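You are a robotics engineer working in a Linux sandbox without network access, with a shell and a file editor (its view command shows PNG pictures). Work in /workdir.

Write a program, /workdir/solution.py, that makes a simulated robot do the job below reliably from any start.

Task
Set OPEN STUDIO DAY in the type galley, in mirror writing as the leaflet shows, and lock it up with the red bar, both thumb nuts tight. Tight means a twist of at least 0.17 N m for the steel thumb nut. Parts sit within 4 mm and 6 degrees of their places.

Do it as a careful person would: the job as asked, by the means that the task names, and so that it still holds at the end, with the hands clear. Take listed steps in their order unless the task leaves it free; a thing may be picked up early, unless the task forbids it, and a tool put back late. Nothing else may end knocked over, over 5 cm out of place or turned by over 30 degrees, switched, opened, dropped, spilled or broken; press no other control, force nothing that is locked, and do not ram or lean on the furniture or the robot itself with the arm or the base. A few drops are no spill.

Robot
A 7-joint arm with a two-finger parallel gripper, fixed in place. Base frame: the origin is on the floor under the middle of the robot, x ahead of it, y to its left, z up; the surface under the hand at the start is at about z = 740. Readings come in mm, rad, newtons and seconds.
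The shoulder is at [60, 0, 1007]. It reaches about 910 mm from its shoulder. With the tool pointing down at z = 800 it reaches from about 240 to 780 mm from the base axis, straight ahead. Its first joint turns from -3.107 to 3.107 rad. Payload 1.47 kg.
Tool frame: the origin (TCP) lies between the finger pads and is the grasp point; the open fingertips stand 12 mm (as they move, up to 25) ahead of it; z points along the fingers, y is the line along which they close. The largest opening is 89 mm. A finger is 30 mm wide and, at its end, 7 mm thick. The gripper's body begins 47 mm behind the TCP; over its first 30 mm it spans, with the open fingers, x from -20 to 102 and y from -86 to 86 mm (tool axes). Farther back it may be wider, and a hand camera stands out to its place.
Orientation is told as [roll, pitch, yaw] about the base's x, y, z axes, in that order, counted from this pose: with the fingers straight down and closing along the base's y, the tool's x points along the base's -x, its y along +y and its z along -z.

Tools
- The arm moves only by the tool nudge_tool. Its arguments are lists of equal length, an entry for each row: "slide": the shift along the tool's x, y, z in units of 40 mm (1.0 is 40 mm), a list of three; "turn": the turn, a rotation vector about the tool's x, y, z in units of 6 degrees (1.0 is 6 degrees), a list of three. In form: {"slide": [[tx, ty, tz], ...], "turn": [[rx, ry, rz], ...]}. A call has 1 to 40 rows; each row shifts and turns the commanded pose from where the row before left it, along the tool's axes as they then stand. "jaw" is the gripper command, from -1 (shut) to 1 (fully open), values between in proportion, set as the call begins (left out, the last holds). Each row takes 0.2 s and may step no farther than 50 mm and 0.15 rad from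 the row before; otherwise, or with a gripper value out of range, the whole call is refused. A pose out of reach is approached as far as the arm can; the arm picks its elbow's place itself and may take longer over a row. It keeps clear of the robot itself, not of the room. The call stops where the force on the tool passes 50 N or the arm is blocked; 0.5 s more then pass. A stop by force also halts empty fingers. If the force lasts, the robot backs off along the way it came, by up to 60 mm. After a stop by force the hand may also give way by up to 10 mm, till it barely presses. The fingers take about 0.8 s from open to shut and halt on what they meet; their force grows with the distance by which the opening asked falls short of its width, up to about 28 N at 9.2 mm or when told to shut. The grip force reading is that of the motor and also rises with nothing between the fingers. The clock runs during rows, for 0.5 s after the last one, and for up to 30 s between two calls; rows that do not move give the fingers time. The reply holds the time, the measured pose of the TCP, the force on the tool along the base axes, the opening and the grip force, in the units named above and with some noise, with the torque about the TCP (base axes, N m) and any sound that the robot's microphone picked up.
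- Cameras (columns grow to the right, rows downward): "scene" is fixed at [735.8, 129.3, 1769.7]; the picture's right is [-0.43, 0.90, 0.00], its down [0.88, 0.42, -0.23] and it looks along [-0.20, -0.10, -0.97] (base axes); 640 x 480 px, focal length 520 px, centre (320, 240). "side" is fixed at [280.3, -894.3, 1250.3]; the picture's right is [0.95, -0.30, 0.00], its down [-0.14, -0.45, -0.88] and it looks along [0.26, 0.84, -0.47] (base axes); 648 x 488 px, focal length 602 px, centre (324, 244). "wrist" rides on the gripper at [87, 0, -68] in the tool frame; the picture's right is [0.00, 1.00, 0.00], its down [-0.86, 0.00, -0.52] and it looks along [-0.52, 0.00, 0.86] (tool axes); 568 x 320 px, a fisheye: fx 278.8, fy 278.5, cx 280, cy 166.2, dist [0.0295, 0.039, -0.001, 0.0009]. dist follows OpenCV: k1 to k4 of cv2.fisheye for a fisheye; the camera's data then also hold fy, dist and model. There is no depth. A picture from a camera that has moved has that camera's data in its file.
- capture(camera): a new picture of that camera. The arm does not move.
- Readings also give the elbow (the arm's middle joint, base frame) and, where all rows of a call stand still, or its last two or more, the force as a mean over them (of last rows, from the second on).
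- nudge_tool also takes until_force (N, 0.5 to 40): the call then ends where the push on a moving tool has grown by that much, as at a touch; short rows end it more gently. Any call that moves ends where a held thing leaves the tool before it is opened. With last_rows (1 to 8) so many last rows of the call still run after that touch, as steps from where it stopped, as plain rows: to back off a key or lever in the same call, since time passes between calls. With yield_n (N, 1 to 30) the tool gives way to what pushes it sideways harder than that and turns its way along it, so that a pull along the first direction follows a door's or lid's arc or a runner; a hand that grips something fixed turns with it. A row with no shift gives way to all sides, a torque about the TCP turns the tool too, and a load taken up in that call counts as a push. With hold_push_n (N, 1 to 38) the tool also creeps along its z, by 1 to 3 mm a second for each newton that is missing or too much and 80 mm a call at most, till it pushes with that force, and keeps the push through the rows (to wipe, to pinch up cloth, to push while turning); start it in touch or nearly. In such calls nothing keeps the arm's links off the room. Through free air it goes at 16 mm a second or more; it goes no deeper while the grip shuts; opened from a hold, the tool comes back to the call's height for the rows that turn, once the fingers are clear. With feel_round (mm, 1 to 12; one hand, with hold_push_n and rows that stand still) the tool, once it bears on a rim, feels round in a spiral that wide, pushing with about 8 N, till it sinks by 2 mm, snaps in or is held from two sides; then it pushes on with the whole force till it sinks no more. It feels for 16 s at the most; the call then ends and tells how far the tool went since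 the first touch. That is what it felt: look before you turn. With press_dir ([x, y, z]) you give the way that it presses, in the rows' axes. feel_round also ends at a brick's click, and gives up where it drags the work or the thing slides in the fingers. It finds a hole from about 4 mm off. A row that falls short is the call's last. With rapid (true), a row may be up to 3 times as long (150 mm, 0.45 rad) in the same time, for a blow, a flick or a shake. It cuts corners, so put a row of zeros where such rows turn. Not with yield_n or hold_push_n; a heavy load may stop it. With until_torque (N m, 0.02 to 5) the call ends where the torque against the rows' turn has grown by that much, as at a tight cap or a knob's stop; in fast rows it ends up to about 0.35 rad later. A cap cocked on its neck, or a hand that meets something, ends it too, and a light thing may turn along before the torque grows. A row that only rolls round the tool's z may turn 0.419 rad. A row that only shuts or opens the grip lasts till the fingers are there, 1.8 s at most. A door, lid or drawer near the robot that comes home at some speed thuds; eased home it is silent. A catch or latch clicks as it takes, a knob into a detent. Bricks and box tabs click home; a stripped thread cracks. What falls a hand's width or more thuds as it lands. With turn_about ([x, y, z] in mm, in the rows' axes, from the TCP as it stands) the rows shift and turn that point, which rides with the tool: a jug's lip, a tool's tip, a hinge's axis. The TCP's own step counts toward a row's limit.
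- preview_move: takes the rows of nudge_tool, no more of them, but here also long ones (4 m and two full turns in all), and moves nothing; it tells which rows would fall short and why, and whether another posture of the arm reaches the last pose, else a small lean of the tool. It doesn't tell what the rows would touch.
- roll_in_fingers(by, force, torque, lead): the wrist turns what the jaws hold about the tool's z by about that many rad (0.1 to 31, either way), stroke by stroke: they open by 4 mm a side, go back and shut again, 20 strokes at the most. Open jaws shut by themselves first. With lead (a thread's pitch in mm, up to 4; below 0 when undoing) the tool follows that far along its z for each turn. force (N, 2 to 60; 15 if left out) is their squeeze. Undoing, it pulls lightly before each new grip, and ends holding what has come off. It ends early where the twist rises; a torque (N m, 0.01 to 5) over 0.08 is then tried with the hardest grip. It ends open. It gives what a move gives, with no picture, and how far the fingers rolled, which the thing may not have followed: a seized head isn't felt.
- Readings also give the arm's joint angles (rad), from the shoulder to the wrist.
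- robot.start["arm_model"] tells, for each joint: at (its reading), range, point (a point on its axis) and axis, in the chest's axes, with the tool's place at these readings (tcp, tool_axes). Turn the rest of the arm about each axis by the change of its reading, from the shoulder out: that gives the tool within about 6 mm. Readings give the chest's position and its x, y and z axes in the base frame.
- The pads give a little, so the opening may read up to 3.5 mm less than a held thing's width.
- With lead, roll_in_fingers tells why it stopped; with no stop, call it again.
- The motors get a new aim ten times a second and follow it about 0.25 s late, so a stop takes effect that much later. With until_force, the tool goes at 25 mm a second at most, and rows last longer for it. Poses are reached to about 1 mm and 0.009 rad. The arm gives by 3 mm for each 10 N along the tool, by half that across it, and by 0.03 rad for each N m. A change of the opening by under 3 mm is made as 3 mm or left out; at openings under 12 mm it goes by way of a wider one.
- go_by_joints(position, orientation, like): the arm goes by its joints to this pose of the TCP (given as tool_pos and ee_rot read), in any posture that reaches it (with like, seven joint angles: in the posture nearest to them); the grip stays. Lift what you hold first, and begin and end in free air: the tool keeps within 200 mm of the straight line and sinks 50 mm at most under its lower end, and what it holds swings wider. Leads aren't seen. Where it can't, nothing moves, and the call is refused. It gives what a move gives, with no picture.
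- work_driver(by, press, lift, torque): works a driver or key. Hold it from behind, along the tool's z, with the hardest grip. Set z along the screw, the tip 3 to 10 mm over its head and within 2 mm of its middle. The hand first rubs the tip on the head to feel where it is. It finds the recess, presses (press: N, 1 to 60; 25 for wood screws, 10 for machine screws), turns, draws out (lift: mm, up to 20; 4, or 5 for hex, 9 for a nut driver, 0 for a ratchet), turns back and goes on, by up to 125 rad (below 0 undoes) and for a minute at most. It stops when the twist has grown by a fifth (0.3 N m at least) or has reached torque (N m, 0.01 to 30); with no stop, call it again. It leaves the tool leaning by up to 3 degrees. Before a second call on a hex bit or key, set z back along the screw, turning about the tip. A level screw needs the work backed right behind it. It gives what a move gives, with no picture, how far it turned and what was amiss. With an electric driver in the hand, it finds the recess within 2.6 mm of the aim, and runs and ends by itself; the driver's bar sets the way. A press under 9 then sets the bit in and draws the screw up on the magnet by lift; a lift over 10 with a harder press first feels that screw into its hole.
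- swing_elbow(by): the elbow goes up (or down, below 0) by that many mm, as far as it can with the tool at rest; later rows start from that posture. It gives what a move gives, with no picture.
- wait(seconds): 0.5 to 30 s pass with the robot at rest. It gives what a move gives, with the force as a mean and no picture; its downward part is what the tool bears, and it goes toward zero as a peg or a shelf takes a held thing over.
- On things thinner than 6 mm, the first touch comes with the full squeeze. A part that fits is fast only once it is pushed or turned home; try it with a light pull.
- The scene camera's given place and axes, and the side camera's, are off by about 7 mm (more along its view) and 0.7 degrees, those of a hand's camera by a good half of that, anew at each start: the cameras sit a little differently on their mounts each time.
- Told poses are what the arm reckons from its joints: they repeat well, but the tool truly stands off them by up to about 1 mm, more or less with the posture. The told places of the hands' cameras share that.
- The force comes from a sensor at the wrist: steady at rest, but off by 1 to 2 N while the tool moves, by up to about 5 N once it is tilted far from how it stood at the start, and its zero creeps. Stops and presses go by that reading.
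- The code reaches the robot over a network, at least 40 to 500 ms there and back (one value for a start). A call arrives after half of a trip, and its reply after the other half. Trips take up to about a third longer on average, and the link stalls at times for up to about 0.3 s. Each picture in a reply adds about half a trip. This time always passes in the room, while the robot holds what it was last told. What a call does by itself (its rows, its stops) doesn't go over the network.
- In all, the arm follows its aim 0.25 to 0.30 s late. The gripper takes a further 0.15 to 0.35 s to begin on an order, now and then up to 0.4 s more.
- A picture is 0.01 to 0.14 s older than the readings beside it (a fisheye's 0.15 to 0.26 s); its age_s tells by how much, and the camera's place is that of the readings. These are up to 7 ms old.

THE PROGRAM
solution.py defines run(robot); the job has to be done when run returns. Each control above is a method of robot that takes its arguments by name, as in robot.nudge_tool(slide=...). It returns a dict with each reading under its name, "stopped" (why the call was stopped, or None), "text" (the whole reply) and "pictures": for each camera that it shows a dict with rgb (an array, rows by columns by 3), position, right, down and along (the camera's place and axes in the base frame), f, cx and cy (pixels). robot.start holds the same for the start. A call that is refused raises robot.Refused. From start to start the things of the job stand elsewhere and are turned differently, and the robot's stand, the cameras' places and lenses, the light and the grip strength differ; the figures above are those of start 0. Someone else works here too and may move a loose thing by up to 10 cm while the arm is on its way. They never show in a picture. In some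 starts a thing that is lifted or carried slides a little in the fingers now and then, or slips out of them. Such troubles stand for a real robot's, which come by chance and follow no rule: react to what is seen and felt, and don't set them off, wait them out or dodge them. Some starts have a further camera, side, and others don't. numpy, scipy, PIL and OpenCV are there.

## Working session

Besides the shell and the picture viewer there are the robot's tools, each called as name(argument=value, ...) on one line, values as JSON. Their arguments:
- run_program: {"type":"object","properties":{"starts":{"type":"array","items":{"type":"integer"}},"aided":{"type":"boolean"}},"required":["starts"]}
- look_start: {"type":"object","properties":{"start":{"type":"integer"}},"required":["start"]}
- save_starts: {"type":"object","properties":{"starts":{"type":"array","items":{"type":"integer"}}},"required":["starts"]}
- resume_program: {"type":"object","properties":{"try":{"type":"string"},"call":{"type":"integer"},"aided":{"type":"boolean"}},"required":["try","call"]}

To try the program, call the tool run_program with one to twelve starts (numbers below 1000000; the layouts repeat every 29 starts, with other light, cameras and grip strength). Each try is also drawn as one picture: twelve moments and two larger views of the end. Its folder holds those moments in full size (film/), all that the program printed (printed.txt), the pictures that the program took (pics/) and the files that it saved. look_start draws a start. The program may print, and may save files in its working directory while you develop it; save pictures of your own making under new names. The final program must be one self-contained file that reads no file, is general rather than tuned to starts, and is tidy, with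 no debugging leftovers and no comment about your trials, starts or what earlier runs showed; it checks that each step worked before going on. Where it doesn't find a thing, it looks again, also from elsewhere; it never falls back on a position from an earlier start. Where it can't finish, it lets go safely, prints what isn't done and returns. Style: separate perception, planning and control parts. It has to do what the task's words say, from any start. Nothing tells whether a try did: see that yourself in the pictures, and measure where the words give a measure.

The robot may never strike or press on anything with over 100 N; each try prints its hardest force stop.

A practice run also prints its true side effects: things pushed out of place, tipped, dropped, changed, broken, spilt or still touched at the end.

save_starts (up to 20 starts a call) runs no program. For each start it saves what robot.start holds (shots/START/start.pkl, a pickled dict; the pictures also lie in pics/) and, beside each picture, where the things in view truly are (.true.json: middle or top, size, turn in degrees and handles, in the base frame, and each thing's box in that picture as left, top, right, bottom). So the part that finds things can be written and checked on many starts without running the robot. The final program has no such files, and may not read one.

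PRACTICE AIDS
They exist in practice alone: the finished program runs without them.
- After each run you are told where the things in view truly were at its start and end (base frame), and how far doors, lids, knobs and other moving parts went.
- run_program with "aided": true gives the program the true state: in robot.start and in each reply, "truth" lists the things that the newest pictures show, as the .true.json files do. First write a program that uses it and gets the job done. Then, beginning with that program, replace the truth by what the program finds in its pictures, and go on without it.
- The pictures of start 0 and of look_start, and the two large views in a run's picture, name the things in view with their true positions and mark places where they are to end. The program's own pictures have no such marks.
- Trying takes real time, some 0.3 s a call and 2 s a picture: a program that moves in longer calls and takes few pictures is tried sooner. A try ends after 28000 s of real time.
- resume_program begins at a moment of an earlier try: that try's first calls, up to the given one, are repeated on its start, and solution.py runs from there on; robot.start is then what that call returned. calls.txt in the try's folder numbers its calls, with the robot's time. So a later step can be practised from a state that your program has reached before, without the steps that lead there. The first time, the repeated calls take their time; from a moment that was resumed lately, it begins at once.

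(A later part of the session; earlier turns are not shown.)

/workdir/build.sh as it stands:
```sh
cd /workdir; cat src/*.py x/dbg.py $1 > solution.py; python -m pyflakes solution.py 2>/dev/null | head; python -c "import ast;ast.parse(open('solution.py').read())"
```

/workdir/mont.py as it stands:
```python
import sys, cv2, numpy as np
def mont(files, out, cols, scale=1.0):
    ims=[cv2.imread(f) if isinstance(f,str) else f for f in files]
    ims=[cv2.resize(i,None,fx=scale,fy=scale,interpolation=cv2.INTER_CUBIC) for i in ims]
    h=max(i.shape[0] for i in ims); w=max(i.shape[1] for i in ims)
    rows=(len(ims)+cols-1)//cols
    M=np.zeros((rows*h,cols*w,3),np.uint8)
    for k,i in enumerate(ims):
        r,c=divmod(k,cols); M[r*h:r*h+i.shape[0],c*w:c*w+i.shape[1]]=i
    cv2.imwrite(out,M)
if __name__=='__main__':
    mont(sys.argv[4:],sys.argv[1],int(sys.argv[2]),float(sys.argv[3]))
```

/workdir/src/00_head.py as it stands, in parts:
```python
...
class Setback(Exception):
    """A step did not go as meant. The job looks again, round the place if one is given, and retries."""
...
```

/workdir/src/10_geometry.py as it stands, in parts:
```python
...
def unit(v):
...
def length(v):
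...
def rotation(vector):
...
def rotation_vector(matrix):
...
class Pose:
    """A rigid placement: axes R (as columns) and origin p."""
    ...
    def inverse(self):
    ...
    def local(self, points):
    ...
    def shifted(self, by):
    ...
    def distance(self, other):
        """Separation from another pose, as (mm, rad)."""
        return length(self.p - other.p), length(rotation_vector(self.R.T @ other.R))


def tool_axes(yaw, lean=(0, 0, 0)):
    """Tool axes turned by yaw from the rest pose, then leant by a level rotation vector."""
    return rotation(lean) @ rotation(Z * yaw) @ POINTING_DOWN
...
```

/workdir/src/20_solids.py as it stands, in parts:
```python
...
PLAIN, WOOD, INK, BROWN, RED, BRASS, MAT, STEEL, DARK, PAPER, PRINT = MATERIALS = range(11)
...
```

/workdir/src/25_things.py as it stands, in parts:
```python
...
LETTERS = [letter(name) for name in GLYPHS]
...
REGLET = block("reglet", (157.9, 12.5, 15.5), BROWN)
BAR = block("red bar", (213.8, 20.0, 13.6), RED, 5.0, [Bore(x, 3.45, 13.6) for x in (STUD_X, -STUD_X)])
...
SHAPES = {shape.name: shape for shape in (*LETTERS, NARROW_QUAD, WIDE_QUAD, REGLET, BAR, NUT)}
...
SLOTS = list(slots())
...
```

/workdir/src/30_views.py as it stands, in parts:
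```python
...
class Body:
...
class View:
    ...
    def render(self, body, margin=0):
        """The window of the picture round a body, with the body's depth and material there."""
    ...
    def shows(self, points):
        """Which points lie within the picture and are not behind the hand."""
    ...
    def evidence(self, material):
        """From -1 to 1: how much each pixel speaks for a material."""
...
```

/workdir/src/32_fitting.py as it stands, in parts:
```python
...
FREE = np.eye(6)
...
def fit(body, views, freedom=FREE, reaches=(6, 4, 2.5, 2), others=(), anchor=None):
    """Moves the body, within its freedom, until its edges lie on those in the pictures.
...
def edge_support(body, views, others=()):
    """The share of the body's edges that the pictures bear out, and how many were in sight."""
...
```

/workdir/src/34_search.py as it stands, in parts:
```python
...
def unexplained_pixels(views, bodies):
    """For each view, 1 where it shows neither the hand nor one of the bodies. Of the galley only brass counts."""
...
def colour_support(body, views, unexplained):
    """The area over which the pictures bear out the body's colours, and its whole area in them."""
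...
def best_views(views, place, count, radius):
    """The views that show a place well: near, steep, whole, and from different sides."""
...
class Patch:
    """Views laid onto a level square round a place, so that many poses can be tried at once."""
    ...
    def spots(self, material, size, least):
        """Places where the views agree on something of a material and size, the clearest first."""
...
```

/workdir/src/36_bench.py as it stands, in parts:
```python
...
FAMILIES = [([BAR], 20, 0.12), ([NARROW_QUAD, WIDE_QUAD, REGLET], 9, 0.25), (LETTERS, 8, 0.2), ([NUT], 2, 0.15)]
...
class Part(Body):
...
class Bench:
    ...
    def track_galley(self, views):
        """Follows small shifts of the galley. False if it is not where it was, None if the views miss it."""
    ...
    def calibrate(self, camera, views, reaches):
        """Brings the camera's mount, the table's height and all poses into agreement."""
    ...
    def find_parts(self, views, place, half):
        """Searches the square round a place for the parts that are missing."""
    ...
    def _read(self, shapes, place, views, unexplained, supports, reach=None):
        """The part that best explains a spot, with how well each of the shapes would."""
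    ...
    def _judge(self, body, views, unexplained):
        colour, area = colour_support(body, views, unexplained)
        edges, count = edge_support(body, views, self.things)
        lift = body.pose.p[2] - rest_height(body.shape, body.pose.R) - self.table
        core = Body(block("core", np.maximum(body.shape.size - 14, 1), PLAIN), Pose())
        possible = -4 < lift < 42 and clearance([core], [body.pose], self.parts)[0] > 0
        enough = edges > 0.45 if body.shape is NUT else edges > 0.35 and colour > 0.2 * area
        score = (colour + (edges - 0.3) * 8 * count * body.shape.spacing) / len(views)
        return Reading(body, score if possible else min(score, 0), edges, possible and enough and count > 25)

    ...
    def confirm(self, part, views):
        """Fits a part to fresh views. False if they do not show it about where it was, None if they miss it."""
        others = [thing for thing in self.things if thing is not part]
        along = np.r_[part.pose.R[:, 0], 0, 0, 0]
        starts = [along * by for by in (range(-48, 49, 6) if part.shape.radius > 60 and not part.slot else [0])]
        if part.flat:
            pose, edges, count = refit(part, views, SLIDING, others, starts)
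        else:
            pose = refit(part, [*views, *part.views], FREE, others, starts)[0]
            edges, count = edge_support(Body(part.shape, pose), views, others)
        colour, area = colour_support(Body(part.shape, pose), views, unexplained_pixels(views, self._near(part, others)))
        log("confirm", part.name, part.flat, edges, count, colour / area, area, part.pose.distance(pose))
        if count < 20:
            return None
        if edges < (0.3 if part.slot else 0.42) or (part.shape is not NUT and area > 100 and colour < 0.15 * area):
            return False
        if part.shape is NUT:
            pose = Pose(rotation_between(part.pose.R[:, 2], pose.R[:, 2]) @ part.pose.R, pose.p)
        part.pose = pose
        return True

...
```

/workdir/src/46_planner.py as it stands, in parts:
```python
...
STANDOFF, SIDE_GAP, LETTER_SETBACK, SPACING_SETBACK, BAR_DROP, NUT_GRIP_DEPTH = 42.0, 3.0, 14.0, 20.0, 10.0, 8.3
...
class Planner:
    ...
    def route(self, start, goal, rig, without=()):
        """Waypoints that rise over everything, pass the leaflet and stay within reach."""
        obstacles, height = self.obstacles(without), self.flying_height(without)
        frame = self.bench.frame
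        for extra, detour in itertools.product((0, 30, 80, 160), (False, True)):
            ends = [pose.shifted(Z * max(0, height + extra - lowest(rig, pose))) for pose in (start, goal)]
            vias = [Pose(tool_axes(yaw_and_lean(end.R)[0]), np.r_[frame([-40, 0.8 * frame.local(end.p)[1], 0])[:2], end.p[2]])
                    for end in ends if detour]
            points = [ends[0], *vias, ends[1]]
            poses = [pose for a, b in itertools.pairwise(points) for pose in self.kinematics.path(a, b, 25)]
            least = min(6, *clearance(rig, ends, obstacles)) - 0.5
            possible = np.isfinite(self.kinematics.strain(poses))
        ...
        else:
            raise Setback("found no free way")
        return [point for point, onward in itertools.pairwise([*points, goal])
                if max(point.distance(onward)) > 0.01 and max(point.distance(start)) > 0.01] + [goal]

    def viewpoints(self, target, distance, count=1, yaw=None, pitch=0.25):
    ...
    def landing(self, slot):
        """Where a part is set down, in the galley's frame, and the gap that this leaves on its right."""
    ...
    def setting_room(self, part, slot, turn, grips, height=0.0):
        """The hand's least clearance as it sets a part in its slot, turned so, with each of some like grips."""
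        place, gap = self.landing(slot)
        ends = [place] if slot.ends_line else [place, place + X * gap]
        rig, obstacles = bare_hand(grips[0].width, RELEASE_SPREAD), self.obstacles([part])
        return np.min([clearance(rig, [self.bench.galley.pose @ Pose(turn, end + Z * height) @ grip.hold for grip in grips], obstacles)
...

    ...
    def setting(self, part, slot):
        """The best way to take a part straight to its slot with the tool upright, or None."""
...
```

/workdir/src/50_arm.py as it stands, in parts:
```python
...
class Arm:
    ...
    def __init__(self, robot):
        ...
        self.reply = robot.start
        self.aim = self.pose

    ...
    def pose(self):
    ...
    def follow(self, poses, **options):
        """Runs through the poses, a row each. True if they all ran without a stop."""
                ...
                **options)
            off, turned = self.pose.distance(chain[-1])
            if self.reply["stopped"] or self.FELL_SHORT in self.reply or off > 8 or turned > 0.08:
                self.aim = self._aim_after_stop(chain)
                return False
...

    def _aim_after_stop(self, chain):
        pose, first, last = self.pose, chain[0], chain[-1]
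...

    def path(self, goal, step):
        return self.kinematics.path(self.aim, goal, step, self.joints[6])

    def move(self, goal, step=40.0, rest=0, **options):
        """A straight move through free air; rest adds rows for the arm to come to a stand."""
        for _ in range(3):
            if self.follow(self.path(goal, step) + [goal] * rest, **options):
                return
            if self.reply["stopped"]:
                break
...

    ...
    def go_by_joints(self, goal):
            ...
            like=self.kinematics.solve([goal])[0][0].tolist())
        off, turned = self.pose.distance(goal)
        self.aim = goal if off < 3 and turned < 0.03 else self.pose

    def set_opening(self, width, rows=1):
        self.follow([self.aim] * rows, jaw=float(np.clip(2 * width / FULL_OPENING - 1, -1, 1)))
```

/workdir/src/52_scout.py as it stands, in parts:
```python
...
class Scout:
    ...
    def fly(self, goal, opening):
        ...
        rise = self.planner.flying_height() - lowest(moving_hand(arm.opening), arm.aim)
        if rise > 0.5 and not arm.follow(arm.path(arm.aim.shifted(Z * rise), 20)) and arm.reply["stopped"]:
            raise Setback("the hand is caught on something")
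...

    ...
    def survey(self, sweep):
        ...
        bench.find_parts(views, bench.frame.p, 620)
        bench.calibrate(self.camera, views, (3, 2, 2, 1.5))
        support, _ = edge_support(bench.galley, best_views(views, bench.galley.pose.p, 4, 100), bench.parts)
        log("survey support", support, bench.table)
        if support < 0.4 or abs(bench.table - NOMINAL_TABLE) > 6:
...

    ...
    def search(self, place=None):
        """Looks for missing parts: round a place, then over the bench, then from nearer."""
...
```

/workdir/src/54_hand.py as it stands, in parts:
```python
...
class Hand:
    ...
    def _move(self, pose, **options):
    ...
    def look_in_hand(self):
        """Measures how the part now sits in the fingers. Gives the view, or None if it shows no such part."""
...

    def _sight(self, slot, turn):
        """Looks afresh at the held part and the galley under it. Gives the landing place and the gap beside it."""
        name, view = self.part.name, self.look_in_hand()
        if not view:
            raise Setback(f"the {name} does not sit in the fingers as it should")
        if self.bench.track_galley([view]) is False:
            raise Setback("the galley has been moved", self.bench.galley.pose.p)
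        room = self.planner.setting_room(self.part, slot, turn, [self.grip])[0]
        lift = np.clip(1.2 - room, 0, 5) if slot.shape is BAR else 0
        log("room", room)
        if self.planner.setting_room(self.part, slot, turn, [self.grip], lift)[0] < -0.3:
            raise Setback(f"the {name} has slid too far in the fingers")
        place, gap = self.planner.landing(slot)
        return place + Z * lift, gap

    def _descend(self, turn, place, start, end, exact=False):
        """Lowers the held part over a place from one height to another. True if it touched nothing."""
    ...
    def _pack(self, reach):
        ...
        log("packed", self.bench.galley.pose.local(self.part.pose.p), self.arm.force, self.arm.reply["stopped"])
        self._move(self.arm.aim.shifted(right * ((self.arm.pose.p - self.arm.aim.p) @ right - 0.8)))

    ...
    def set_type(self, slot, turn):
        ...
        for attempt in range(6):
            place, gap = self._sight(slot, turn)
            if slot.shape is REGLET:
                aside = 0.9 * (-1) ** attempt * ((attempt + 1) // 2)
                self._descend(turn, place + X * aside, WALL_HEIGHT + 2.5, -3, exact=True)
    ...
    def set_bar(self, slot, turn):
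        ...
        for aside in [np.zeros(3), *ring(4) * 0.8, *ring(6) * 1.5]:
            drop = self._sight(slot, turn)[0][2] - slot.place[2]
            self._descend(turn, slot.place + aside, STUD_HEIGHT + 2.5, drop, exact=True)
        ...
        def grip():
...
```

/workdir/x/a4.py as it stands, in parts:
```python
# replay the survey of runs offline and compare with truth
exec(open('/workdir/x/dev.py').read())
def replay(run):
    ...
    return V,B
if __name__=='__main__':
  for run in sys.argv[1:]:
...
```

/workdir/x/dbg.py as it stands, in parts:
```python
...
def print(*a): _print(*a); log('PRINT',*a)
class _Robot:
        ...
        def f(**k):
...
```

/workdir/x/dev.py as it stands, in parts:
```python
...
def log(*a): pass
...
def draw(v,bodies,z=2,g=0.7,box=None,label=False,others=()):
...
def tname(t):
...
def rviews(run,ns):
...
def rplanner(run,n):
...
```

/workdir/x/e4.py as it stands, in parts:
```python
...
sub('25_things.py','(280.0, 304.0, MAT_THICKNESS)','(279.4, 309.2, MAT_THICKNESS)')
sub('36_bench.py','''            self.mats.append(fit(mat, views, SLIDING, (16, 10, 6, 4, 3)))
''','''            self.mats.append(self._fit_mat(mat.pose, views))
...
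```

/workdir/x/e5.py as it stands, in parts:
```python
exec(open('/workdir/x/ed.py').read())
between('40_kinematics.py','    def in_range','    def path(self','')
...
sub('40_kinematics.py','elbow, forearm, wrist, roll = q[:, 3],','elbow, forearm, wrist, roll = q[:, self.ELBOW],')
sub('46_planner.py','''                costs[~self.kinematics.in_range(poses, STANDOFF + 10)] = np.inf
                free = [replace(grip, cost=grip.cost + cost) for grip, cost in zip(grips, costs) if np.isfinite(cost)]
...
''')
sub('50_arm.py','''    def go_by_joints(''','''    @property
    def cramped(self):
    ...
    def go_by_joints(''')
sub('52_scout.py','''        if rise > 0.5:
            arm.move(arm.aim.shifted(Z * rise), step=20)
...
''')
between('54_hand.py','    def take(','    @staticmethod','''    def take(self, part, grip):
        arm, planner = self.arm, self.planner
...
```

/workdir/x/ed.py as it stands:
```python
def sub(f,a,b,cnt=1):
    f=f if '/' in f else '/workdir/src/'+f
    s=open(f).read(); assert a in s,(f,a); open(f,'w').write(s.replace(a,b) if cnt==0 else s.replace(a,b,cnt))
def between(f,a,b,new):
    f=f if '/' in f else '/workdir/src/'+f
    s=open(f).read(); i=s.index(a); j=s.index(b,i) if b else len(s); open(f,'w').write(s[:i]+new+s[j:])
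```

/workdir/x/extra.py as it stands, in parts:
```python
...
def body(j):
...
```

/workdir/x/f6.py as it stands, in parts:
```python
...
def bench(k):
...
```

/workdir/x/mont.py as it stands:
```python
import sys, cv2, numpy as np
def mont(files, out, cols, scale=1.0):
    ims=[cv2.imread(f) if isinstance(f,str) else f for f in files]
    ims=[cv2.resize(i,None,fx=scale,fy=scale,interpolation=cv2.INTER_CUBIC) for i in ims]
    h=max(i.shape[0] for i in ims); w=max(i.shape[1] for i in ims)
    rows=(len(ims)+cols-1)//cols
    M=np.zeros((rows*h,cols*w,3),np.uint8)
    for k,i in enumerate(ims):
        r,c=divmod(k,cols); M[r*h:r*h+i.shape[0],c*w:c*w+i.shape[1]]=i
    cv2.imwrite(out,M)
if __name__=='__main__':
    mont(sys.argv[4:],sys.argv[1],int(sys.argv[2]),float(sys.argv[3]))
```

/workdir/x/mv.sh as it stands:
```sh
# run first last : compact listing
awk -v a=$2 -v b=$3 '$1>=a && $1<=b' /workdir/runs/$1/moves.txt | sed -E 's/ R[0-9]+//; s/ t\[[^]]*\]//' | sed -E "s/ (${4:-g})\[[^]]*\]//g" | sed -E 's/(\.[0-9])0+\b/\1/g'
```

```bash
cd /workdir && cat src/34_search.py | sed -n '1,139p'; cat > x/a9.py <<'E'
exec(open('/workdir/x/a4.py').read().split("if __name__")[0])
ims=[]
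for run in sys.argv[1:]:
    V,B=replay(run); name=next(iter(B.missing))
    t=next(t for v in V for t in v.truth if tname(t)==name and min(length(p.pose.p-t['centre']) for p in B.parts)>10); c=np.array(t['centre'])
    shapes,size,least=next(f for f in FAMILIES if SHAPES[name] in f[0])
    un=unexplained_pixels(V,B.things); patch=Patch(V,un,np.r_[B.frame.p[:2],B.table+17],620,2.5)
    print(run,name,c,t['tilt'],t['yaw'],'spots',[s for s in patch.spots(shapes[0].material,size,0.05) if length(s-c)<40],'real',[s for s in patch.spots(shapes[0].material,size,least) if length(s-c)<40])
    p=B._read(shapes,c,V,un,[B.galley]); print('   read',p and (p.name,p.pose.p,{k:(round(r.score),round(r.edges,2),r.sound) for k,r in p.readings.items()}))
    row=[draw(v,B.parts,z=1.5,box=(c,55)) for v in best_views(V,c,4,20)]; row+=[row[0]*0]*(4-len(row)); cv2.imwrite(f'x/p_{run}.png',np.hstack(row))
E
(python x/a9.py 023_start37 023_start39 > x/o1.txt 2>&1 &  python x/a9.py 023_start44 023_start46 > x/o2.txt 2>&1; wait); cat x/o1.txt x/o2.txt; python -c "
import cv2,numpy as np
a=[cv2.imread(f'x/p_023_start{k}.png') for k in (37,39,44,46)]
cv2.imwrite('x/o.jpg',np.vstack([np.hstack(a[:2]),np.hstack(a[2:])]))"
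```

```text
# =============================================================================
# Perception: searching pictures for a shape
# =============================================================================


def unexplained_pixels(views, bodies):
    """For each view, 1 where it shows neither the hand nor one of the bodies. Of the galley only brass counts."""
    masks, galleys = {}, [body for body in bodies if body.shape is GALLEY]
    for view in views:
        taken = np.minimum(view.depths([body for body in bodies if body not in galleys], 1), view.hand_depth) < 1e5
        if galleys:
            taken |= (view.depths(galleys, 1) < 1e5) & (cv2.dilate(view.evidence(BRASS), np.ones((5, 5))) > -0.3)
        masks[view] = np.float32(~taken)
    return masks


def colour_support(body, views, unexplained):
    """The area over which the pictures bear out the body's colours, and its whole area in them."""
    support = total = 0.0
    for view in views:
        window, _, materials = view.render(body)
        area = unexplained[view][window] * (length(body.pose.p - view.pose.p) / view.camera.focal[0]) ** 2
        for material in set(np.unique(materials)) - {PLAIN}:
            support += np.sum((area * view.evidence(material)[window])[materials == material])
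            total += np.sum(area[materials == material])
    return support, max(total, 1.0)


def best_views(views, place, count, radius):
    """The views that show a place well: near, steep, whole, and from different sides."""
    rim, chosen = np.vstack([place + ring(8) * radius, place]), []
    shown = {view: view.shows(rim).mean() for view in views}
    views = [view for view in views if shown[view] > 0.3]

    def worth(view):
        back = view.pose.p - place
        apart = min([angle_between(back, other.pose.p - place) for other in chosen], default=1)
        return shown[view] ** 2 * unit(back)[2] / length(back) * (0.5 + min(apart, 0.5))

    while views and len(chosen) < count:
        chosen.append(max(views, key=worth))
        views.remove(chosen[-1])
    return chosen


def log_gradient(colour, sigma):
    logs = blur(np.log(colour + 25), sigma)
    dx, dy = cv2.Sobel(logs, -1, 1, 0) / 8, cv2.Sobel(logs, -1, 0, 1) / 8
    return dx, dy, np.sqrt(dot(dx, dx) + dot(dy, dy)) + 1e-6


class Patch:
    """Views laid onto a level square round a place, so that many poses can be tried at once."""

    def __init__(self, views, unexplained, centre, half, cell):
        self.views, self.unexplained, self.centre, self.cell = views, unexplained, np.array(centre), cell
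        self.middle = math.ceil(half / cell)
        steps = np.arange(-self.middle, self.middle + 1) * cell
        self.points = self.centre + np.dstack([*np.meshgrid(steps, steps), np.zeros((len(steps),) * 2)])
        self.pixels = {view: view.project(self.points).astype(np.float32) for view in views}
        self.open = {view: np.all((uv > 2) & (uv < view.camera.size - 3), -1) * sample(unexplained[view], uv)
                     for view, uv in self.pixels.items()}
        self._layers = {}

    def layer(self, view, channel):
        """A view's evidence for a material or, in the channels after those, for edges of one direction."""
        if (view, channel) not in self._layers:
            if channel in MATERIALS:
                layer = blur(sample(view.evidence(channel), self.pixels[view]), 0.6)
            else:
                way = (channel - len(MATERIALS)) * math.pi / EDGE_BINS
                dx, dy, size = log_gradient(sample(view.colour, self.pixels[view]), 0.7)
                across = np.linalg.norm(dy * math.cos(way) - dx * math.sin(way), axis=2)
                edge = blur(ramp(size, 0.015, 0.08) * (across / size) ** 8, 0.7)
                layer = edge - blur(edge, 5)
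            self._layers[view, channel] = layer * self.open[view]
        return self._layers[view, channel]

    def _roundness(self, view):
        """High where colourless edges run all ways within a nut's breadth."""
        dx, dy, size = log_gradient(view.colour, 0.9)
        usable = cv2.erode(self.unexplained[view], np.ones((5, 5))) * (blur(view.evidence(STEEL), 1.5) > -0.6)
        weight = usable * ramp(size, 0.012, 0.09) / size ** 2
        xx, xy, yy = (blur(sample(weight * dot(a, b), self.pixels[view]), 7 / self.cell)
                      for a, b in ((dx, dx), (dx, dy), (dy, dy)))
        return np.sqrt(np.maximum((xx + yy) / 2 - np.hypot((xx - yy) / 2, xy), 0))

    def spots(self, material, size, least):
        """Places where the views agree on something of a material and size, the clearest first."""
        total, count = 0, 0.3
        for view in self.views:
            weight = self.open[view] * ramp(unit(view.pose.p - self.points)[..., 2], 0.45, 0.7)
            total += weight * (self._roundness(view) if material == STEEL else (self.layer(view, material) + 1) / 2)
            count += weight
        height = blur(total / count, size / self.cell)
        peaks = (height >= cv2.dilate(height, np.ones((9, 9)))) & (height > least)
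        return self.points[peaks][np.argsort(-height[peaks])]

    def _cells(self, points, R, p, eye):
        """Where the eye sees a shape's points on the square for each pose, in cells from its middle."""
        rays = points @ R.transpose(0, 2, 1) + (p - eye)[:, None]
        return (rays * ((self.centre[2] - eye[2]) / rays[..., 2:]) + eye - self.centre)[..., :2] / self.cell

    def _marks(self, shape, R, p, eye):
        """For each pose, the cells, channels and weights of the marks that the eye should see."""
        back = unit(np.einsum("oji,oj->oi", R, eye - p))
        points, normals, materials = shape.probes
        weights = np.maximum(back @ normals.T, 0) * shape.spacing ** 2
        channels = np.tile(materials, (len(R), 1))
        if shape.material == STEEL:
            edges = shape.edges
            seen = np.minimum(back @ edges["face"].T, back @ edges["other"].T) > edges["margin"]
            seen &= [shape.trace(edges["point"] + 60 * way, np.tile(-way, (len(edges), 1)))[0] > 58 for way in back]
            run = self._cells(edges["point"] + edges["along"], R, p, eye) - self._cells(edges["point"], R, p, eye)
            bins = np.rint(np.arctan2(run[..., 1], run[..., 0]) / math.pi * EDGE_BINS).astype(int) % EDGE_BINS
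            points, channels = np.vstack([points, edges["point"]]), np.hstack([channels, len(MATERIALS) + bins])
            weights = np.hstack([weights, 28.0 * seen * edges["weight"]])
        chosen = np.argsort(-weights, 1)[:, :(weights > 0).sum(1).max()]
        return (self._cells(points[chosen], R, p, eye), np.take_along_axis(channels, chosen, 1),
                np.take_along_axis(weights, chosen, 1).astype(np.float32))

    def search(self, shape, R, p, reach, stride, count):
        """Shifts the poses (R, p) over a level grid, and gives the best few as bodies with scores."""
        side, steps = 2 * self.middle + 1, int(reach / (stride * self.cell))
        shifts = stride * np.array(list(itertools.product(range(-steps, steps + 1), repeat=2)))
        limit, jumps = self.middle - steps * stride, np.int32(shifts @ [1, side])[:, None]
        scores = np.zeros((len(R), len(shifts)), np.float32)
        for view in self.views:
            cells, channels, weights = self._marks(shape, R, p, view.pose.p)
            used = np.unique(channels)
            layers = np.stack([self.layer(view, channel) for channel in used]).ravel()
            cells = np.clip(np.rint(cells), -limit, limit) + self.middle
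            first = np.int32((np.searchsorted(used, channels) * side + cells[..., 1]) * side + cells[..., 0])
            for rows in np.array_split(np.arange(len(R)), 1 + first.size * len(shifts) // 500000):
                scores[rows] += (layers.take(first[rows, None] + jumps) @ weights[rows, :, None])[..., 0]
        return [(scores[i].max(), Body(shape, Pose(R[i], p[i] + np.r_[shifts[scores[i].argmax()] * self.cell, 0])))
                for i in np.argsort(-scores.max(1))[:count]]


023_start37 P [707. 181. 761.] 0 0.0 spots [array([704.8 , 171.05, 757.59])] real [array([704.8 , 171.05, 757.59])]
   read ('P', array([706.59, 180.88, 762.53]), {'O': (489, np.float64(0.38), np.True_), 'P': (1569, np.float64(0.67), np.True_), 'E': (916, np.float64(0.5), np.True_), 'N': (419, np.float64(0.33), np.False_), 'S': (715, np.float64(0.48), np.True_), 'T': (577, np.float64(0.4), np.True_), 'U': (589, np.float64(0.38), np.True_), 'D': (568, np.float64(0.42), np.True_), 'I': (740, np.float64(0.51), np.True_), 'A': (474, np.float64(0.4), np.True_), 'Y': (568, np.float64(0.43), np.True_)})
023_start39 narrow quad [ 588. -278.  757.] 0 -101.0 spots [array([ 586.31, -277.51,  757.27])] real [array([ 586.31, -277.51,  757.27])]
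   read ('narrow quad', array([ 587.88, -277.12,  756.63]), {'narrow quad': (2084, np.float64(0.86), np.True_), 'wide quad': (0, np.float64(0.56), np.False_), 'reglet': (-200, np.float64(0.16), np.False_)})
023_start44 narrow quad [ 618. -182.  757.] 0 -87.0 spots [array([ 617.66, -180.44,  758.26])] real [array([ 617.66, -180.44,  758.26])]
   read ('narrow quad', array([ 617.71, -181.32,  757.66]), {'narrow quad': (2095, np.float64(0.79), np.True_), 'wide quad': (604, np.float64(0.34), np.False_), 'reglet': (-487, np.float64(0.11), np.False_)})
023_start46 I [ 661. -465.  752.] 0 21.0 spots [array([ 657.27, -457.59,  757.52])] real [array([ 657.27, -457.59,  757.52])]
   read None
```

View /workdir/x/o.jpg

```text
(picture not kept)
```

```bash
cd /workdir && python - <<'E'
exec(open('/workdir/x/ed.py').read())
sub('52_scout.py','''        bench.calibrate(self.camera, views, (3, 2, 2, 1.5))
''','''        bench.calibrate(self.camera, views, (3, 2, 2, 1.5))
        bench.find_parts(views, bench.frame.p, 620)
''')
E
cat > x/a10.py <<'E'
exec(open('/workdir/x/dev.py').read())
V,B=rviews('023_start46',range(1,13)); V=V[:11]
c=np.array([661,-465,752.]); un=unexplained_pixels(V,B.things); W=best_views(V,c,4,25)
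b=Body(SHAPES['I'],Pose(rotation(Z*math.radians(21)),c))
print([ (round(length(v.pose.p-c)),v.shows(c[None])[0]) for v in W])
print('true',edge_support(b,W),colour_support(b,W,un)); fit(b,W,FREE,(4,3,2,2)); r=B._judge(b,W,un); print(b.pose.p,r.score,r.edges,r.sound)
j=B._judge
def J(body,views,u):
    r=j(body,views,u)
    if r.score>150 or body.name=='I': print(body.name,body.pose.p,body.pose.R[2],round(r.score),round(r.edges,2),r.sound)
    return r
B._judge=J
print(B._read(LETTERS,np.array([657.27,-457.59,757.52]),V,un,[B.galley]))
for v in W:
    win,_,m=v.render(b); print([(k,round(float(v.evidence(k)[win][m==k].mean()),2),int((m==k).sum()),v.colour[win][m==k].mean(0)) for k in (WOOD,INK) if (m==k).any()])
E
python x/a10.py; sed -n '/def evidence/,$p' src/30_views.py
```

```text
[(267, np.True_), (287, np.True_), (418, np.True_), (587, np.True_)]
true (np.float64(0.5736861572724253), np.float64(266.5)) (np.float64(401.9700015550101), np.float64(3479.957355468834))
[ 661.27 -465.68  751.45] 752.367361239554 0.6354227326775621 False
I [ 661.28 -465.66  751.42] [0.03 0.05 1.  ] 747 0.63 False
I [ 658.31 -460.1   760.1 ] [ 0.05  0.99 -0.14] 207 0.43 False
I [ 660.94 -465.43  752.68] [0.02 0.16 0.99] 658 0.56 True
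I [ 656.37 -466.54  751.2 ] [ 0.99 -0.08  0.06] 40 0.32 False
I [ 661.29 -465.9   751.53] [0.02 0.02 1.  ] 742 0.63 False
I [ 661.24 -465.67  748.42] [ 0.04 -0.08 -1.  ] 0 0.64 False
I [ 660.87 -464.8   752.07] [ 0.02 -0.14  0.99] 501 0.53 False
I [ 658.05 -465.83  750.62] [ 0.98 -0.15 -0.15] -10 0.31 False
I [ 661.27 -465.66  751.47] [-0.03 -0.05  1.  ] 740 0.63 False
I [ 661.25 -465.64  748.34] [ 0.03 -0.09 -1.  ] 0 0.65 False
None
[(1, 0.36, 589, array([137.86, 117.59,  91.96], dtype=float32)), (2, 0.21, 362, array([78.47, 65.63, 56.12], dtype=float32))]
[(1, 0.52, 438, array([139.68, 118.55,  91.41], dtype=float32)), (2, 0.23, 281, array([68.13, 55.32, 46.  ], dtype=float32))]
[(1, 0.3, 315, array([126.74, 108.19,  84.93], dtype=float32)), (2, -0.1, 119, array([71.27, 55.89, 41.63], dtype=float32))]
[(1, -0.04, 113, array([140.6 , 122.58, 100.8 ], dtype=float32)), (2, -0.74, 65, array([91.2 , 74.15, 56.28], dtype=float32))]
    def evidence(self, material):
        """From -1 to 1: how much each pixel speaks for a material."""
        if material not in self._evidence:
            self._evidence[material] = self._weigh(material).astype(np.float32)
        return self._evidence[material]

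    def _weigh(self, material):
        colour = blur(self.colour, 0.6)
        if material in (WOOD, INK):
            wooden = likeness(colour, WOOD)
            yellow = np.maximum(colour[..., 0] - colour[..., 2], 0)
            nearby = cv2.dilate(yellow * (wooden > 0.5), np.ones((17, 17), np.uint8))
            share = yellow / (nearby + 3)
            if material == WOOD:
                return 2 * wooden * ramp(share, 0.2, 0.5) - 1
            return 1.6 * (1 - ramp(share, 0.3, 0.7)) * (1 - likeness(colour, MAT)) * (nearby > 8) - 1
        if material in HUES:
            return 2 * likeness(colour, material) - 1
        if material == STEEL:
            return 0.3 - 0.65 * (np.max([self.evidence(coloured) for coloured in HUES], 0) + 1)
        luma, size = colour @ LUMA, 19 if material == DARK else 61
        surroundings = cv2.morphologyEx(luma, cv2.MORPH_CLOSE, np.ones((size, size), np.uint8))
        dark = 1 - ramp(luma / (surroundings + 1), 0.6, 0.9)
        return {DARK: 2 * dark - 1, PRINT: dark, PAPER: -0.5 * dark}[material]
```

```bash
cd /workdir && python - <<'E'
exec(open('/workdir/x/ed.py').read())
sub('36_bench.py','edges > 0.35 and colour > 0.2 * area','edges > 0.35 and colour > np.clip(0.65 - edges, 0.03, 0.2) * area')
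sub('36_bench.py','area > 100 and colour < 0.15 * area','area > 100 and colour < np.clip(0.65 - edges, 0, 0.15) * area')
E
f(){ awk -v a=$2 -v b=$3 '$1>=a && $1<=b' runs/023_start$1/log.txt | grep -v " view " | cut -c1-150; }
C=$(grep PRINT runs/023_start39/log.txt | head -1 | cut -d' ' -f1); f 39 $((C-42)) $((C+32)) | grep -v "confirm\|galley 0"; echo; for C in $(grep PRINT runs/023_start43/log.txt | head -2 | cut -d' ' -f1); do f 43 $((C-10)) $C; done; C=$(grep "askew" runs/023_start36/log.txt | head -1 | cut -d' ' -f1); f 36 $((C-10)) $C
```

```text
332 597 gripped O 39.90 40.00 [0.65 -0.31 0.64] [-0.92 0.80 23.02]
336 602 held O 0.65 slid 0.69 83.50 [0.32 -0.000 -0.23] [0.000 -0.006 -0.000]
336 602 room 0.45
339 608 packed [-61.87 -3.21 26.77] [0.60 1.40 0.30] TOUCH
341 611 down O 8.87 [1.55 0.42 8.87] 1.12 TOUCH
343 613 held O 0.68 slid 0.69 83.50 [0.21 0.000 -0.22] [0.000 0.000 -0.000]
343 613 room 0.38
346 619 packed [-61.76 -3.10 26.23] [0.70 1.20 0.60] TOUCH
348 621 down O 8.93 [1.07 0.20 8.93] 1.12 TOUCH
350 623 held O 0.66 slid 0.67 83.50 [0.194 -0.000 -0.24] [-0.000 -0.002 -0.001]
350 623 room 0.30
353 630 packed [-61.88 -3.20 27.02] [0.60 1.60 0.000] TOUCH
355 632 down O 9.21 [1.10 0.31 9.21] 1.12 TOUCH
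357 634 held O 0.66 slid 0.67 83.50 [0.034 0.000 0.065] [0.000 0.005 -0.000]
357 634 room 0.29
360 641 packed [-61.78 -3.23 26.61] [1.10 1.20 0.40] TOUCH
362 644 down O 9.70 [1.20 0.28 9.70] 1.12 TOUCH
364 645 held O 0.69 slid 0.69 83.50 [0.090 0.000 -0.111] [0.000 0.001 -0.000]
364 645 room 0.27
367 652 packed [-61.74 -3.25 26.85] [0.60 1.90 0.80] None
369 655 down O 9.94 [1.08 0.110 9.94] 1.12 TOUCH
371 656 held O 0.67 slid 0.67 83.50 [0.125 0.000 -0.158] [0.000 -0.001 -0.000]
371 656 room 0.21
373 659 down O 23.61 [-4.58 0.45 23.61] 1.12 TOUCH
374 660 PRINT Setback: the O does not go down into the galley.
378 666 held O 0.67 slid 0.67 83.50 [0.028 -0.000 0.002] [-0.000 0.001 -0.000]
395 700 == slot 10 I [613.21 -36.96 757.78] 2.79
401 716 gripped I 39.90 40.00 [0.78 -0.27 0.88] [10.00 -0.80 23.12]
405 720 held I 0.74 slid 0.75 45.50 [-0.115 0.000 -0.012] [-0.000 0.012 -0.001]
405 720 room 1.61

248 536 == slot 10 I [631.41 -360.35 761.62] 2.55
251 543 confirm I False 0.67 72.50 0.52 894.08 (0.34 0.006)
254 550 gripped I 39.90 40.00 [0.30 -0.150 -0.26] [-11.41 -2.15 20.97]
258 556 held I 0.57 slid 0.58 64.50 [-0.174 -0.000 -0.26] [-0.000 0.004 0.003]
258 556 galley 0.63 113.00 [-0.27 0.000] 0.006
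258 556 room -0.57
258 556 PRINT Setback: the I has slid too far in the fingers.
291 620 galley 0.72 130.00 [0.137 0.21] 0.000
291 620 confirm T True 0.58 37.00 0.43 724.47 (0.65 0.006)
291 620 confirm U True 0.68 74.00 0.77 1073.80 (0.47 0.012)
291 620 confirm D True 0.71 86.50 0.72 862.33 (0.52 0.004)
291 620 confirm I True 0.75 50.50 0.34 491.73 (0.48 0.006)
291 620 set I [1.29 -13.50 0.000] 0.006
291 620 == slot 11 O [626.22 -200.19 761.03] 1.73
294 625 confirm O True 0.67 101.50 0.72 1558.32 (0.86 0.005)
297 632 gripped O 40.30 40.00 [0.39 -0.070 -0.180] [-2.19 -0.123 20.37]
301 638 held O 0.58 slid 0.62 75.50 [0.26 -0.000 -0.82] [-0.000 -0.024 -0.001]
301 638 galley 0.67 98.50 [0.007 -0.57] 0.002
301 638 room -1.34
301 638 PRINT Setback: the O has slid too far in the fingers.
692 1471 galley 0.85 344.00 [0.41 0.36] 0.003
692 1471 confirm D True 0.69 161.00 0.33 2058.55 (0.35 0.027)
692 1471 confirm A True 0.62 148.00 0.63 1954.30 (0.085 0.005)
692 1471 confirm Y True 0.72 129.50 0.78 1870.13 (0.167 0.004)
692 1471 confirm wide quad True 0.48 55.00 0.90 4226.10 (1.33 0.002)
692 1471 confirm red bar True 0.57 179.50 0.80 6503.59 (0.80 0.003)
692 1471 == slot 18 nut [631.41 331.38 759.38] 0.87
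695 1482 confirm nut True 0.80 72.00 0.093 575.18 (0.32 0.31)
698 1489 gripped nut 24.40 24.80 [0.25 -0.39 0.060] [-3.17 0.78 27.12]
702 1495 held nut 0.70 slid 0.71 62.00 [-0.083 -0.000 0.076] [-0.000 0.008 0.000]
702 1495 galley 0.76 145.50 [-0.176 0.67] 0.001
702 1495 room 8.84
702 1495 PRINT Setback: the nut sits askew in the fingers.
```

```bash
cd /workdir && grep -h "gripped nut" runs/023_start*/log.txt | sed -E 's/.*\] \[/[/' | tr '\n' ' '; echo; bash x/mv.sh 023_start36 693 698 g | cut -c1-140;  bash x/mv.sh 023_start43 249 254 g | cut -c1-140; bash x/mv.sh 023_start43 292 297 g | cut -c1-140
```

```text
[-0.157 0.23 27.20] [1.20 0.46 27.10] [0.25 0.47 26.87] [0.51 -0.37 26.97] [-3.17 0.78 27.12] [-0.49 1.50 27.42] [-0.24 0.89 27.32] [0.98 1.46 26.62] [-0.45 -0.76 26.42] [-0.028 -0.32 26.74] [1.17 0.132 28.24] [-2.49 1.44 26.77] [-0.94 0.50 26.47] [-0.83 -0.015 26.53] [-3.53 1.63 25.43] [0.26 -0.177 27.13] [1.39 0.93 24.72] [0.064 0.49 25.82] [-0.44 0.24 27.12] [0.013 0.20 28.42] [-0.031 0.51 26.72] [7.50 4.06 23.78] [-0.23 -0.22 27.18] [0.086 -0.22 26.58] 
693 1474 nudge [623.9 48.7 830.4] r[-0.016 0.89 1.83] f[0.3 1.3 -1.5] w42.4 j[0.79 0.66 -0.5 1.81 -0.73 0.98 2.17] n1 
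694 1482 nudge [627.9 331.2 828.2] r[0.010 0.002 -0.71] f[0.1 -0.5 0.2] w42.4 j[0.182 0.85 0.52 1.3 -0.43 1.09 -1.68] n35 
696 1484 nudge [628.0 331.2 816.6] r[0.010 0.002 -0.71] f[-0.1 0.0 0.0] w42.4 j[0.185 0.87 0.52 1.3 -0.44 1.07 -1.68] n2 
697 1487 nudge [628.1 331.9 786.5] r[0.010 0.002 -0.72] f[0.2 -0.2 -0.1] w42.4 j[0.192 0.91 0.5 1.31 -0.45 1.02 -1.67] n11 
698 1489 nudge [628.2 332.0 786.8] r[0.010 0.002 -0.71] f[0.3 -0.6 0.0] w24.4 j[0.192 0.91 0.5 1.31 -0.45 1.02 -1.67] n1 
249 540 nudge [607.7 -342.6 842.8] r[-0.002 0.002 2.58] f[0.4 -0.1 -0.4] w58.1 j[-0.55 0.73 -0.021 1.36 0.019 1.05 -0.005] n1 
250 543 nudge [628.7 -349.1 824.7] r[-0.007 -0.011 1.61] f[0.4 -0.1 -0.2] w58.1 j[-0.43 0.84 -0.194 1.22 0.178 1.09 0.89] n8 
252 544 nudge [628.8 -349.2 812.5] r[-0.009 -0.011 1.62] f[0.5 -0.1 -0.1] w58.1 j[-0.43 0.86 -0.190 1.23 0.180 1.06 0.88] n2 
253 548 nudge [628.4 -349.2 782.4] r[-0.007 -0.011 1.62] f[0.4 -0.1 -0.3] w58.1 j[-0.43 0.9 -0.187 1.25 0.188 1.01 0.87] n11 
254 550 nudge [628.5 -349.1 782.8] r[-0.009 -0.011 1.62] f[0.3 -0.1 -0.2] w39.9 j[-0.43 0.9 -0.187 1.25 0.188 1.01 0.87] n1 
292 622 nudge [511.6 9.8 822.3] r[-0.002 -0.007 1.56] f[0.4 -0.2 -0.6] w58.1 j[0.32 0.173 -0.3 2.3 0.091 0.68 1.53] n1 
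293 625 nudge [624.3 -201.5 823.2] r[0.012 -0.005 0.5] f[0.3 -0.3 -0.3] w58.1 j[0.042 0.65 -0.48 1.63 0.36 0.96 2.08] n9 
295 627 nudge [625.5 -200.8 811.1] r[0.010 -0.005 0.49] f[0.5 -0.1 -0.1] w58.1 j[0.040 0.67 -0.47 1.63 0.38 0.93 2.08] n2 
296 630 nudge [625.1 -200.9 781.4] r[0.010 -0.005 0.49] f[0.4 0.0 -0.3] w58.1 j[0.028 0.72 -0.45 1.64 0.4 0.87 2.06] n11 
297 632 nudge [625.1 -201.0 781.7] r[0.010 -0.005 0.49] f[0.4 -0.1 -0.1] w40.3 j[0.028 0.72 -0.45 1.64 0.4 0.87 2.06] n1 
```

```bash
cd /workdir && grep -rh "force on the tool changed" runs/00*/printed.txt runs/01[0-5]*/log.txt 2>/dev/null | cut -c1-420 | sort | uniq | head -3; cat > x/a11.py <<'E'
import re,sys,numpy as np
# orientation error of upright poses (roll/pitch should be 0), through a run
for run in sys.argv[1:]:
    out=[]
    for l in open(f'/workdir/runs/{run}/moves.txt'):
        r=np.array(re.search(r' r\[([^]]*)\]',l).group(1).split(),float)
        if abs(r[:2]).max()<0.05: out.append((int(l.split()[0]),np.hypot(*r[:2]),'go_by' in l))
    a=np.array(out); print(run,' '.join('%.0f%s'%(1000*np.median(c[:,1]),'*' if c[:,2].any() else '') for c in np.array_split(a,30)))
E
python x/a11.py 023_start{36,43,39,32}
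```

```text
116 219 KEY stopped in row 16 the force on the tool changed by as much as was asked; the commanded p
116 223 down N 1.07 [0.63 0.121 1.07] 3.00 stopped in row 16: the force on the tool changed by as much as was ask
118 224 KEY stopped in row 7 the force on the tool changed by as much as was asked; the commanded p
023_start36 5* 8 4 3 9 2 15 17 3 4* 5 3* 4* 4 3 5 6 9 5 7 9 11 6 3 3 3 3 3 4 4
023_start43 4 4* 16 7 11 3 2 9 3 2 13 7 11 9 11 9* 3* 3 5 5 7 7 10* 3 7 3 4 5 2 3
023_start39 5* 2 3 5 4 5* 11 6 7 8 3* 4 5 7 12 7 9 9 8 4 13 4 4 7 5 5 5 4 5 5
023_start32 4 2 6 8 8 5 5 5 12 7* 4 6 11 4 4 14 22 15 15 15* 3 4 4 5* 4 4 3 7 4 5
```

```bash
cd /workdir && cat > x/e6.py <<'E'
exec(open('/workdir/x/ed.py').read())
sub('50_arm.py','self.aim = self._aim_after_stop(chain)','self.aim = self.pose')
between('50_arm.py','    def _aim_after_stop','    def path(','''    def _heed(self):
        """Draws the record of the commanded pose to within the joints' play of the measured one."""
        off = self.pose.inverse() @ self.aim
        turn = rotation_vector(off.R)
        log("heed", length(off.p), length(turn))
        self.aim = self.pose @ Pose(rotation(unit(turn) * min(length(turn), 0.004)), unit(off.p) * min(length(off.p), 0.5))

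''')
sub('50_arm.py','''            if self.follow(self.path(goal, step) + [goal] * rest, **options):
                return
''','''            if self.follow(self.path(goal, step) + [goal] * rest):
                if rest:
                    self._heed()
                return
''')
sub('50_arm.py','def move(self, goal, step=40.0, rest=0, **options):','def move(self, goal, step=40.0, rest=0):')
sub('46_planner.py','''        return [point for point, onward in itertools.pairwise([*points, goal])
                if max(point.distance(onward)) > 0.01 and max(point.distance(start)) > 0.01] + [goal]
''','''        return [point for point, onward in itertools.pairwise([*points, goal])
                if not point.is_near(onward) and not point.is_near(start)] + [goal]
''')
sub('10_geometry.py','''length(rotation_vector(self.R.T @ other.R))
''','''length(rotation_vector(self.R.T @ other.R))

    def is_near(self, other, off=1.5, turned=0.01):
        return bool(np.all(np.less(self.distance(other), (off, turned))))
''')
sub('50_arm.py','''            off, turned = self.pose.distance(chain[-1])
            if self.reply["stopped"] or self.FELL_SHORT in self.reply or off > 8 or turned > 0.08:''','''            if self.reply["stopped"] or self.FELL_SHORT in self.reply or not self.pose.is_near(chain[-1], 8, 0.08):''')
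sub('50_arm.py','''        off, turned = self.pose.distance(goal)
        self.aim = goal if off < 3 and turned < 0.03 else self.pose
''','''        self.aim = goal
        self._heed()
''')
sub('52_scout.py','if rise > 0.5 and','if rise > 1.5 and')
sub('46_planner.py','''        ends = [place] if slot.ends_line else [place, place + X * gap]
''','''        ends = [place] if slot.shape is REGLET else [place, place + X * gap]
''')
between('54_hand.py','    def _sight(','    def _descend(','''    def _sight(self, slot, turn):
        """Looks afresh at the held part and the galley under it. Gives how much higher than planned to let go."""
        name, view = self.part.name, self.look_in_hand()
        if not view:
            raise Setback(f"the {name} does not sit in the fingers as it should")
        if self.bench.track_galley([view]) is False:
            raise Setback("the galley has been moved", self.bench.galley.pose.p)
        room = functools.partial(self.planner.setting_room, self.part, slot, turn, [self.grip])
        lift = np.clip(1.2 - room()[0], 0, 5 if slot.shape is BAR else 2)
        log("room", room()[0], room(lift)[0])
        if room(lift)[0] < -0.3:
            raise Setback(f"the {name} has slid too far in the fingers")
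        return lift

''')
sub('54_hand.py','''            place, gap = self._sight(slot, turn)
''','''            self._sight(slot, turn)
            place, gap = self.planner.landing(slot)
''')
sub('54_hand.py','drop = self._sight(slot, turn)[0][2] - slot.place[2]','drop = BAR_DROP + self._sight(slot, turn)')
sub('54_hand.py','''        self._move(self.arm.aim.shifted(right * ((self.arm.pose.p - self.arm.aim.p) @ right - 0.8)))''','''        self._move(self.arm.aim.shifted(right * ((self.arm.pose.p - self.arm.aim.p) @ right - 0.8)))''')
E
python x/e6.py && cat > x/a12.py <<'E'
# offline: for each slot, is there an upright setting grip at all (part standing free on a mat)?
exec(open('/workdir/x/dev.py').read())
v,B,P=rplanner('023_start39',12); G=B.galley.pose
for slack in (0,0.25):
  B.parts=[]; 
  for slot in SLOTS:
    part=Part(slot.shape,Pose(G.R,[520,250,749.3+slot.shape.high[2]]),[],flat=True); B.parts.append(part)
    plan=P.setting(part,slot); turn=G.R.T@plan.goal.R
    print(slot.shape.name[:6],'%.2f'%plan.cost,'x%.1f d%.1f r%.1f'%(plan.grip.hold.p[0],plan.grip.depth,P.setting_room(part,slot,turn,[plan.grip])[0]),end=' | ')
    place,gap=P.landing(slot); part.slot=slot; part.pose=G@Pose(None,place+X*(gap-slack))
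    if slot.ends_line:
        for p in B.parts: p.pose=G@Pose(None,[G.local(p.pose.p)[0],p.slot.place[1],p.slot.place[2]])
        print()
E
python x/a12.py
```

```text
O 0.98 x-3.0 d11.0 r3.4 | P 1.15 x-6.0 d11.0 r3.6 | E 1.24 x-7.5 d11.0 r3.6 | N 0.92 x-3.0 d11.0 r3.6 | narrow 0.92 x-0.0 d8.0 r3.3 | 
reglet 0.98 x-0.0 d9.5 r3.3 | 
S 1.31 x-6.0 d8.0 r3.1 | T 1.39 x-6.0 d8.0 r3.1 | U 1.23 x-4.5 d8.0 r3.1 | D 1.19 x-4.5 d8.0 r3.1 | I 2.47 x-12.0 d9.5 r1.6 | O 2.01 x-3.0 d6.5 r1.1 | 
reglet 0.98 x-0.0 d9.5 r3.3 | 
D 1.21 x-4.5 d8.0 r3.1 | A 1.07 x-3.0 d8.0 r3.1 | Y 1.16 x-4.5 d8.0 r3.1 | wide q 0.98 x-0.0 d9.5 r3.3 | 
red ba 2.90 x-36.0 d6.5 r1.3 | 
nut 0.87 x-0.0 d8.0 r9.4 | 
nut 0.84 x-0.0 d8.0 r11.5 | 
O 0.98 x-3.0 d11.0 r3.4 | P 1.15 x-6.0 d11.0 r3.6 | E 1.24 x-7.5 d11.0 r3.6 | N 0.92 x-3.0 d11.0 r3.6 | narrow 0.92 x-0.0 d8.0 r3.3 | 
reglet 0.98 x-0.0 d9.5 r3.3 | 
S 1.31 x-6.0 d8.0 r3.1 | T 1.39 x-6.0 d8.0 r3.1 | U 1.23 x-4.5 d8.0 r3.1 | D 1.19 x-4.5 d8.0 r3.1 | I 2.47 x-12.0 d9.5 r1.6 | O 2.01 x-3.0 d6.5 r1.1 | 
reglet 0.98 x-0.0 d9.5 r3.3 | 
D 1.21 x-4.5 d8.0 r3.1 | A 1.07 x-3.0 d8.0 r3.1 | Y 1.16 x-4.5 d8.0 r3.1 | wide q 0.98 x-0.0 d9.5 r3.3 | 
red ba 2.90 x-36.0 d6.5 r1.3 | 
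nut 0.86 x-0.0 d8.0 r9.6 | 
nut 0.84 x-0.0 d8.0 r11.5 | 
```

```bash
cd /workdir && bash build.sh && python -c "import ast;ast.parse(open('solution.py').read())"
```

```text
(no output)
```

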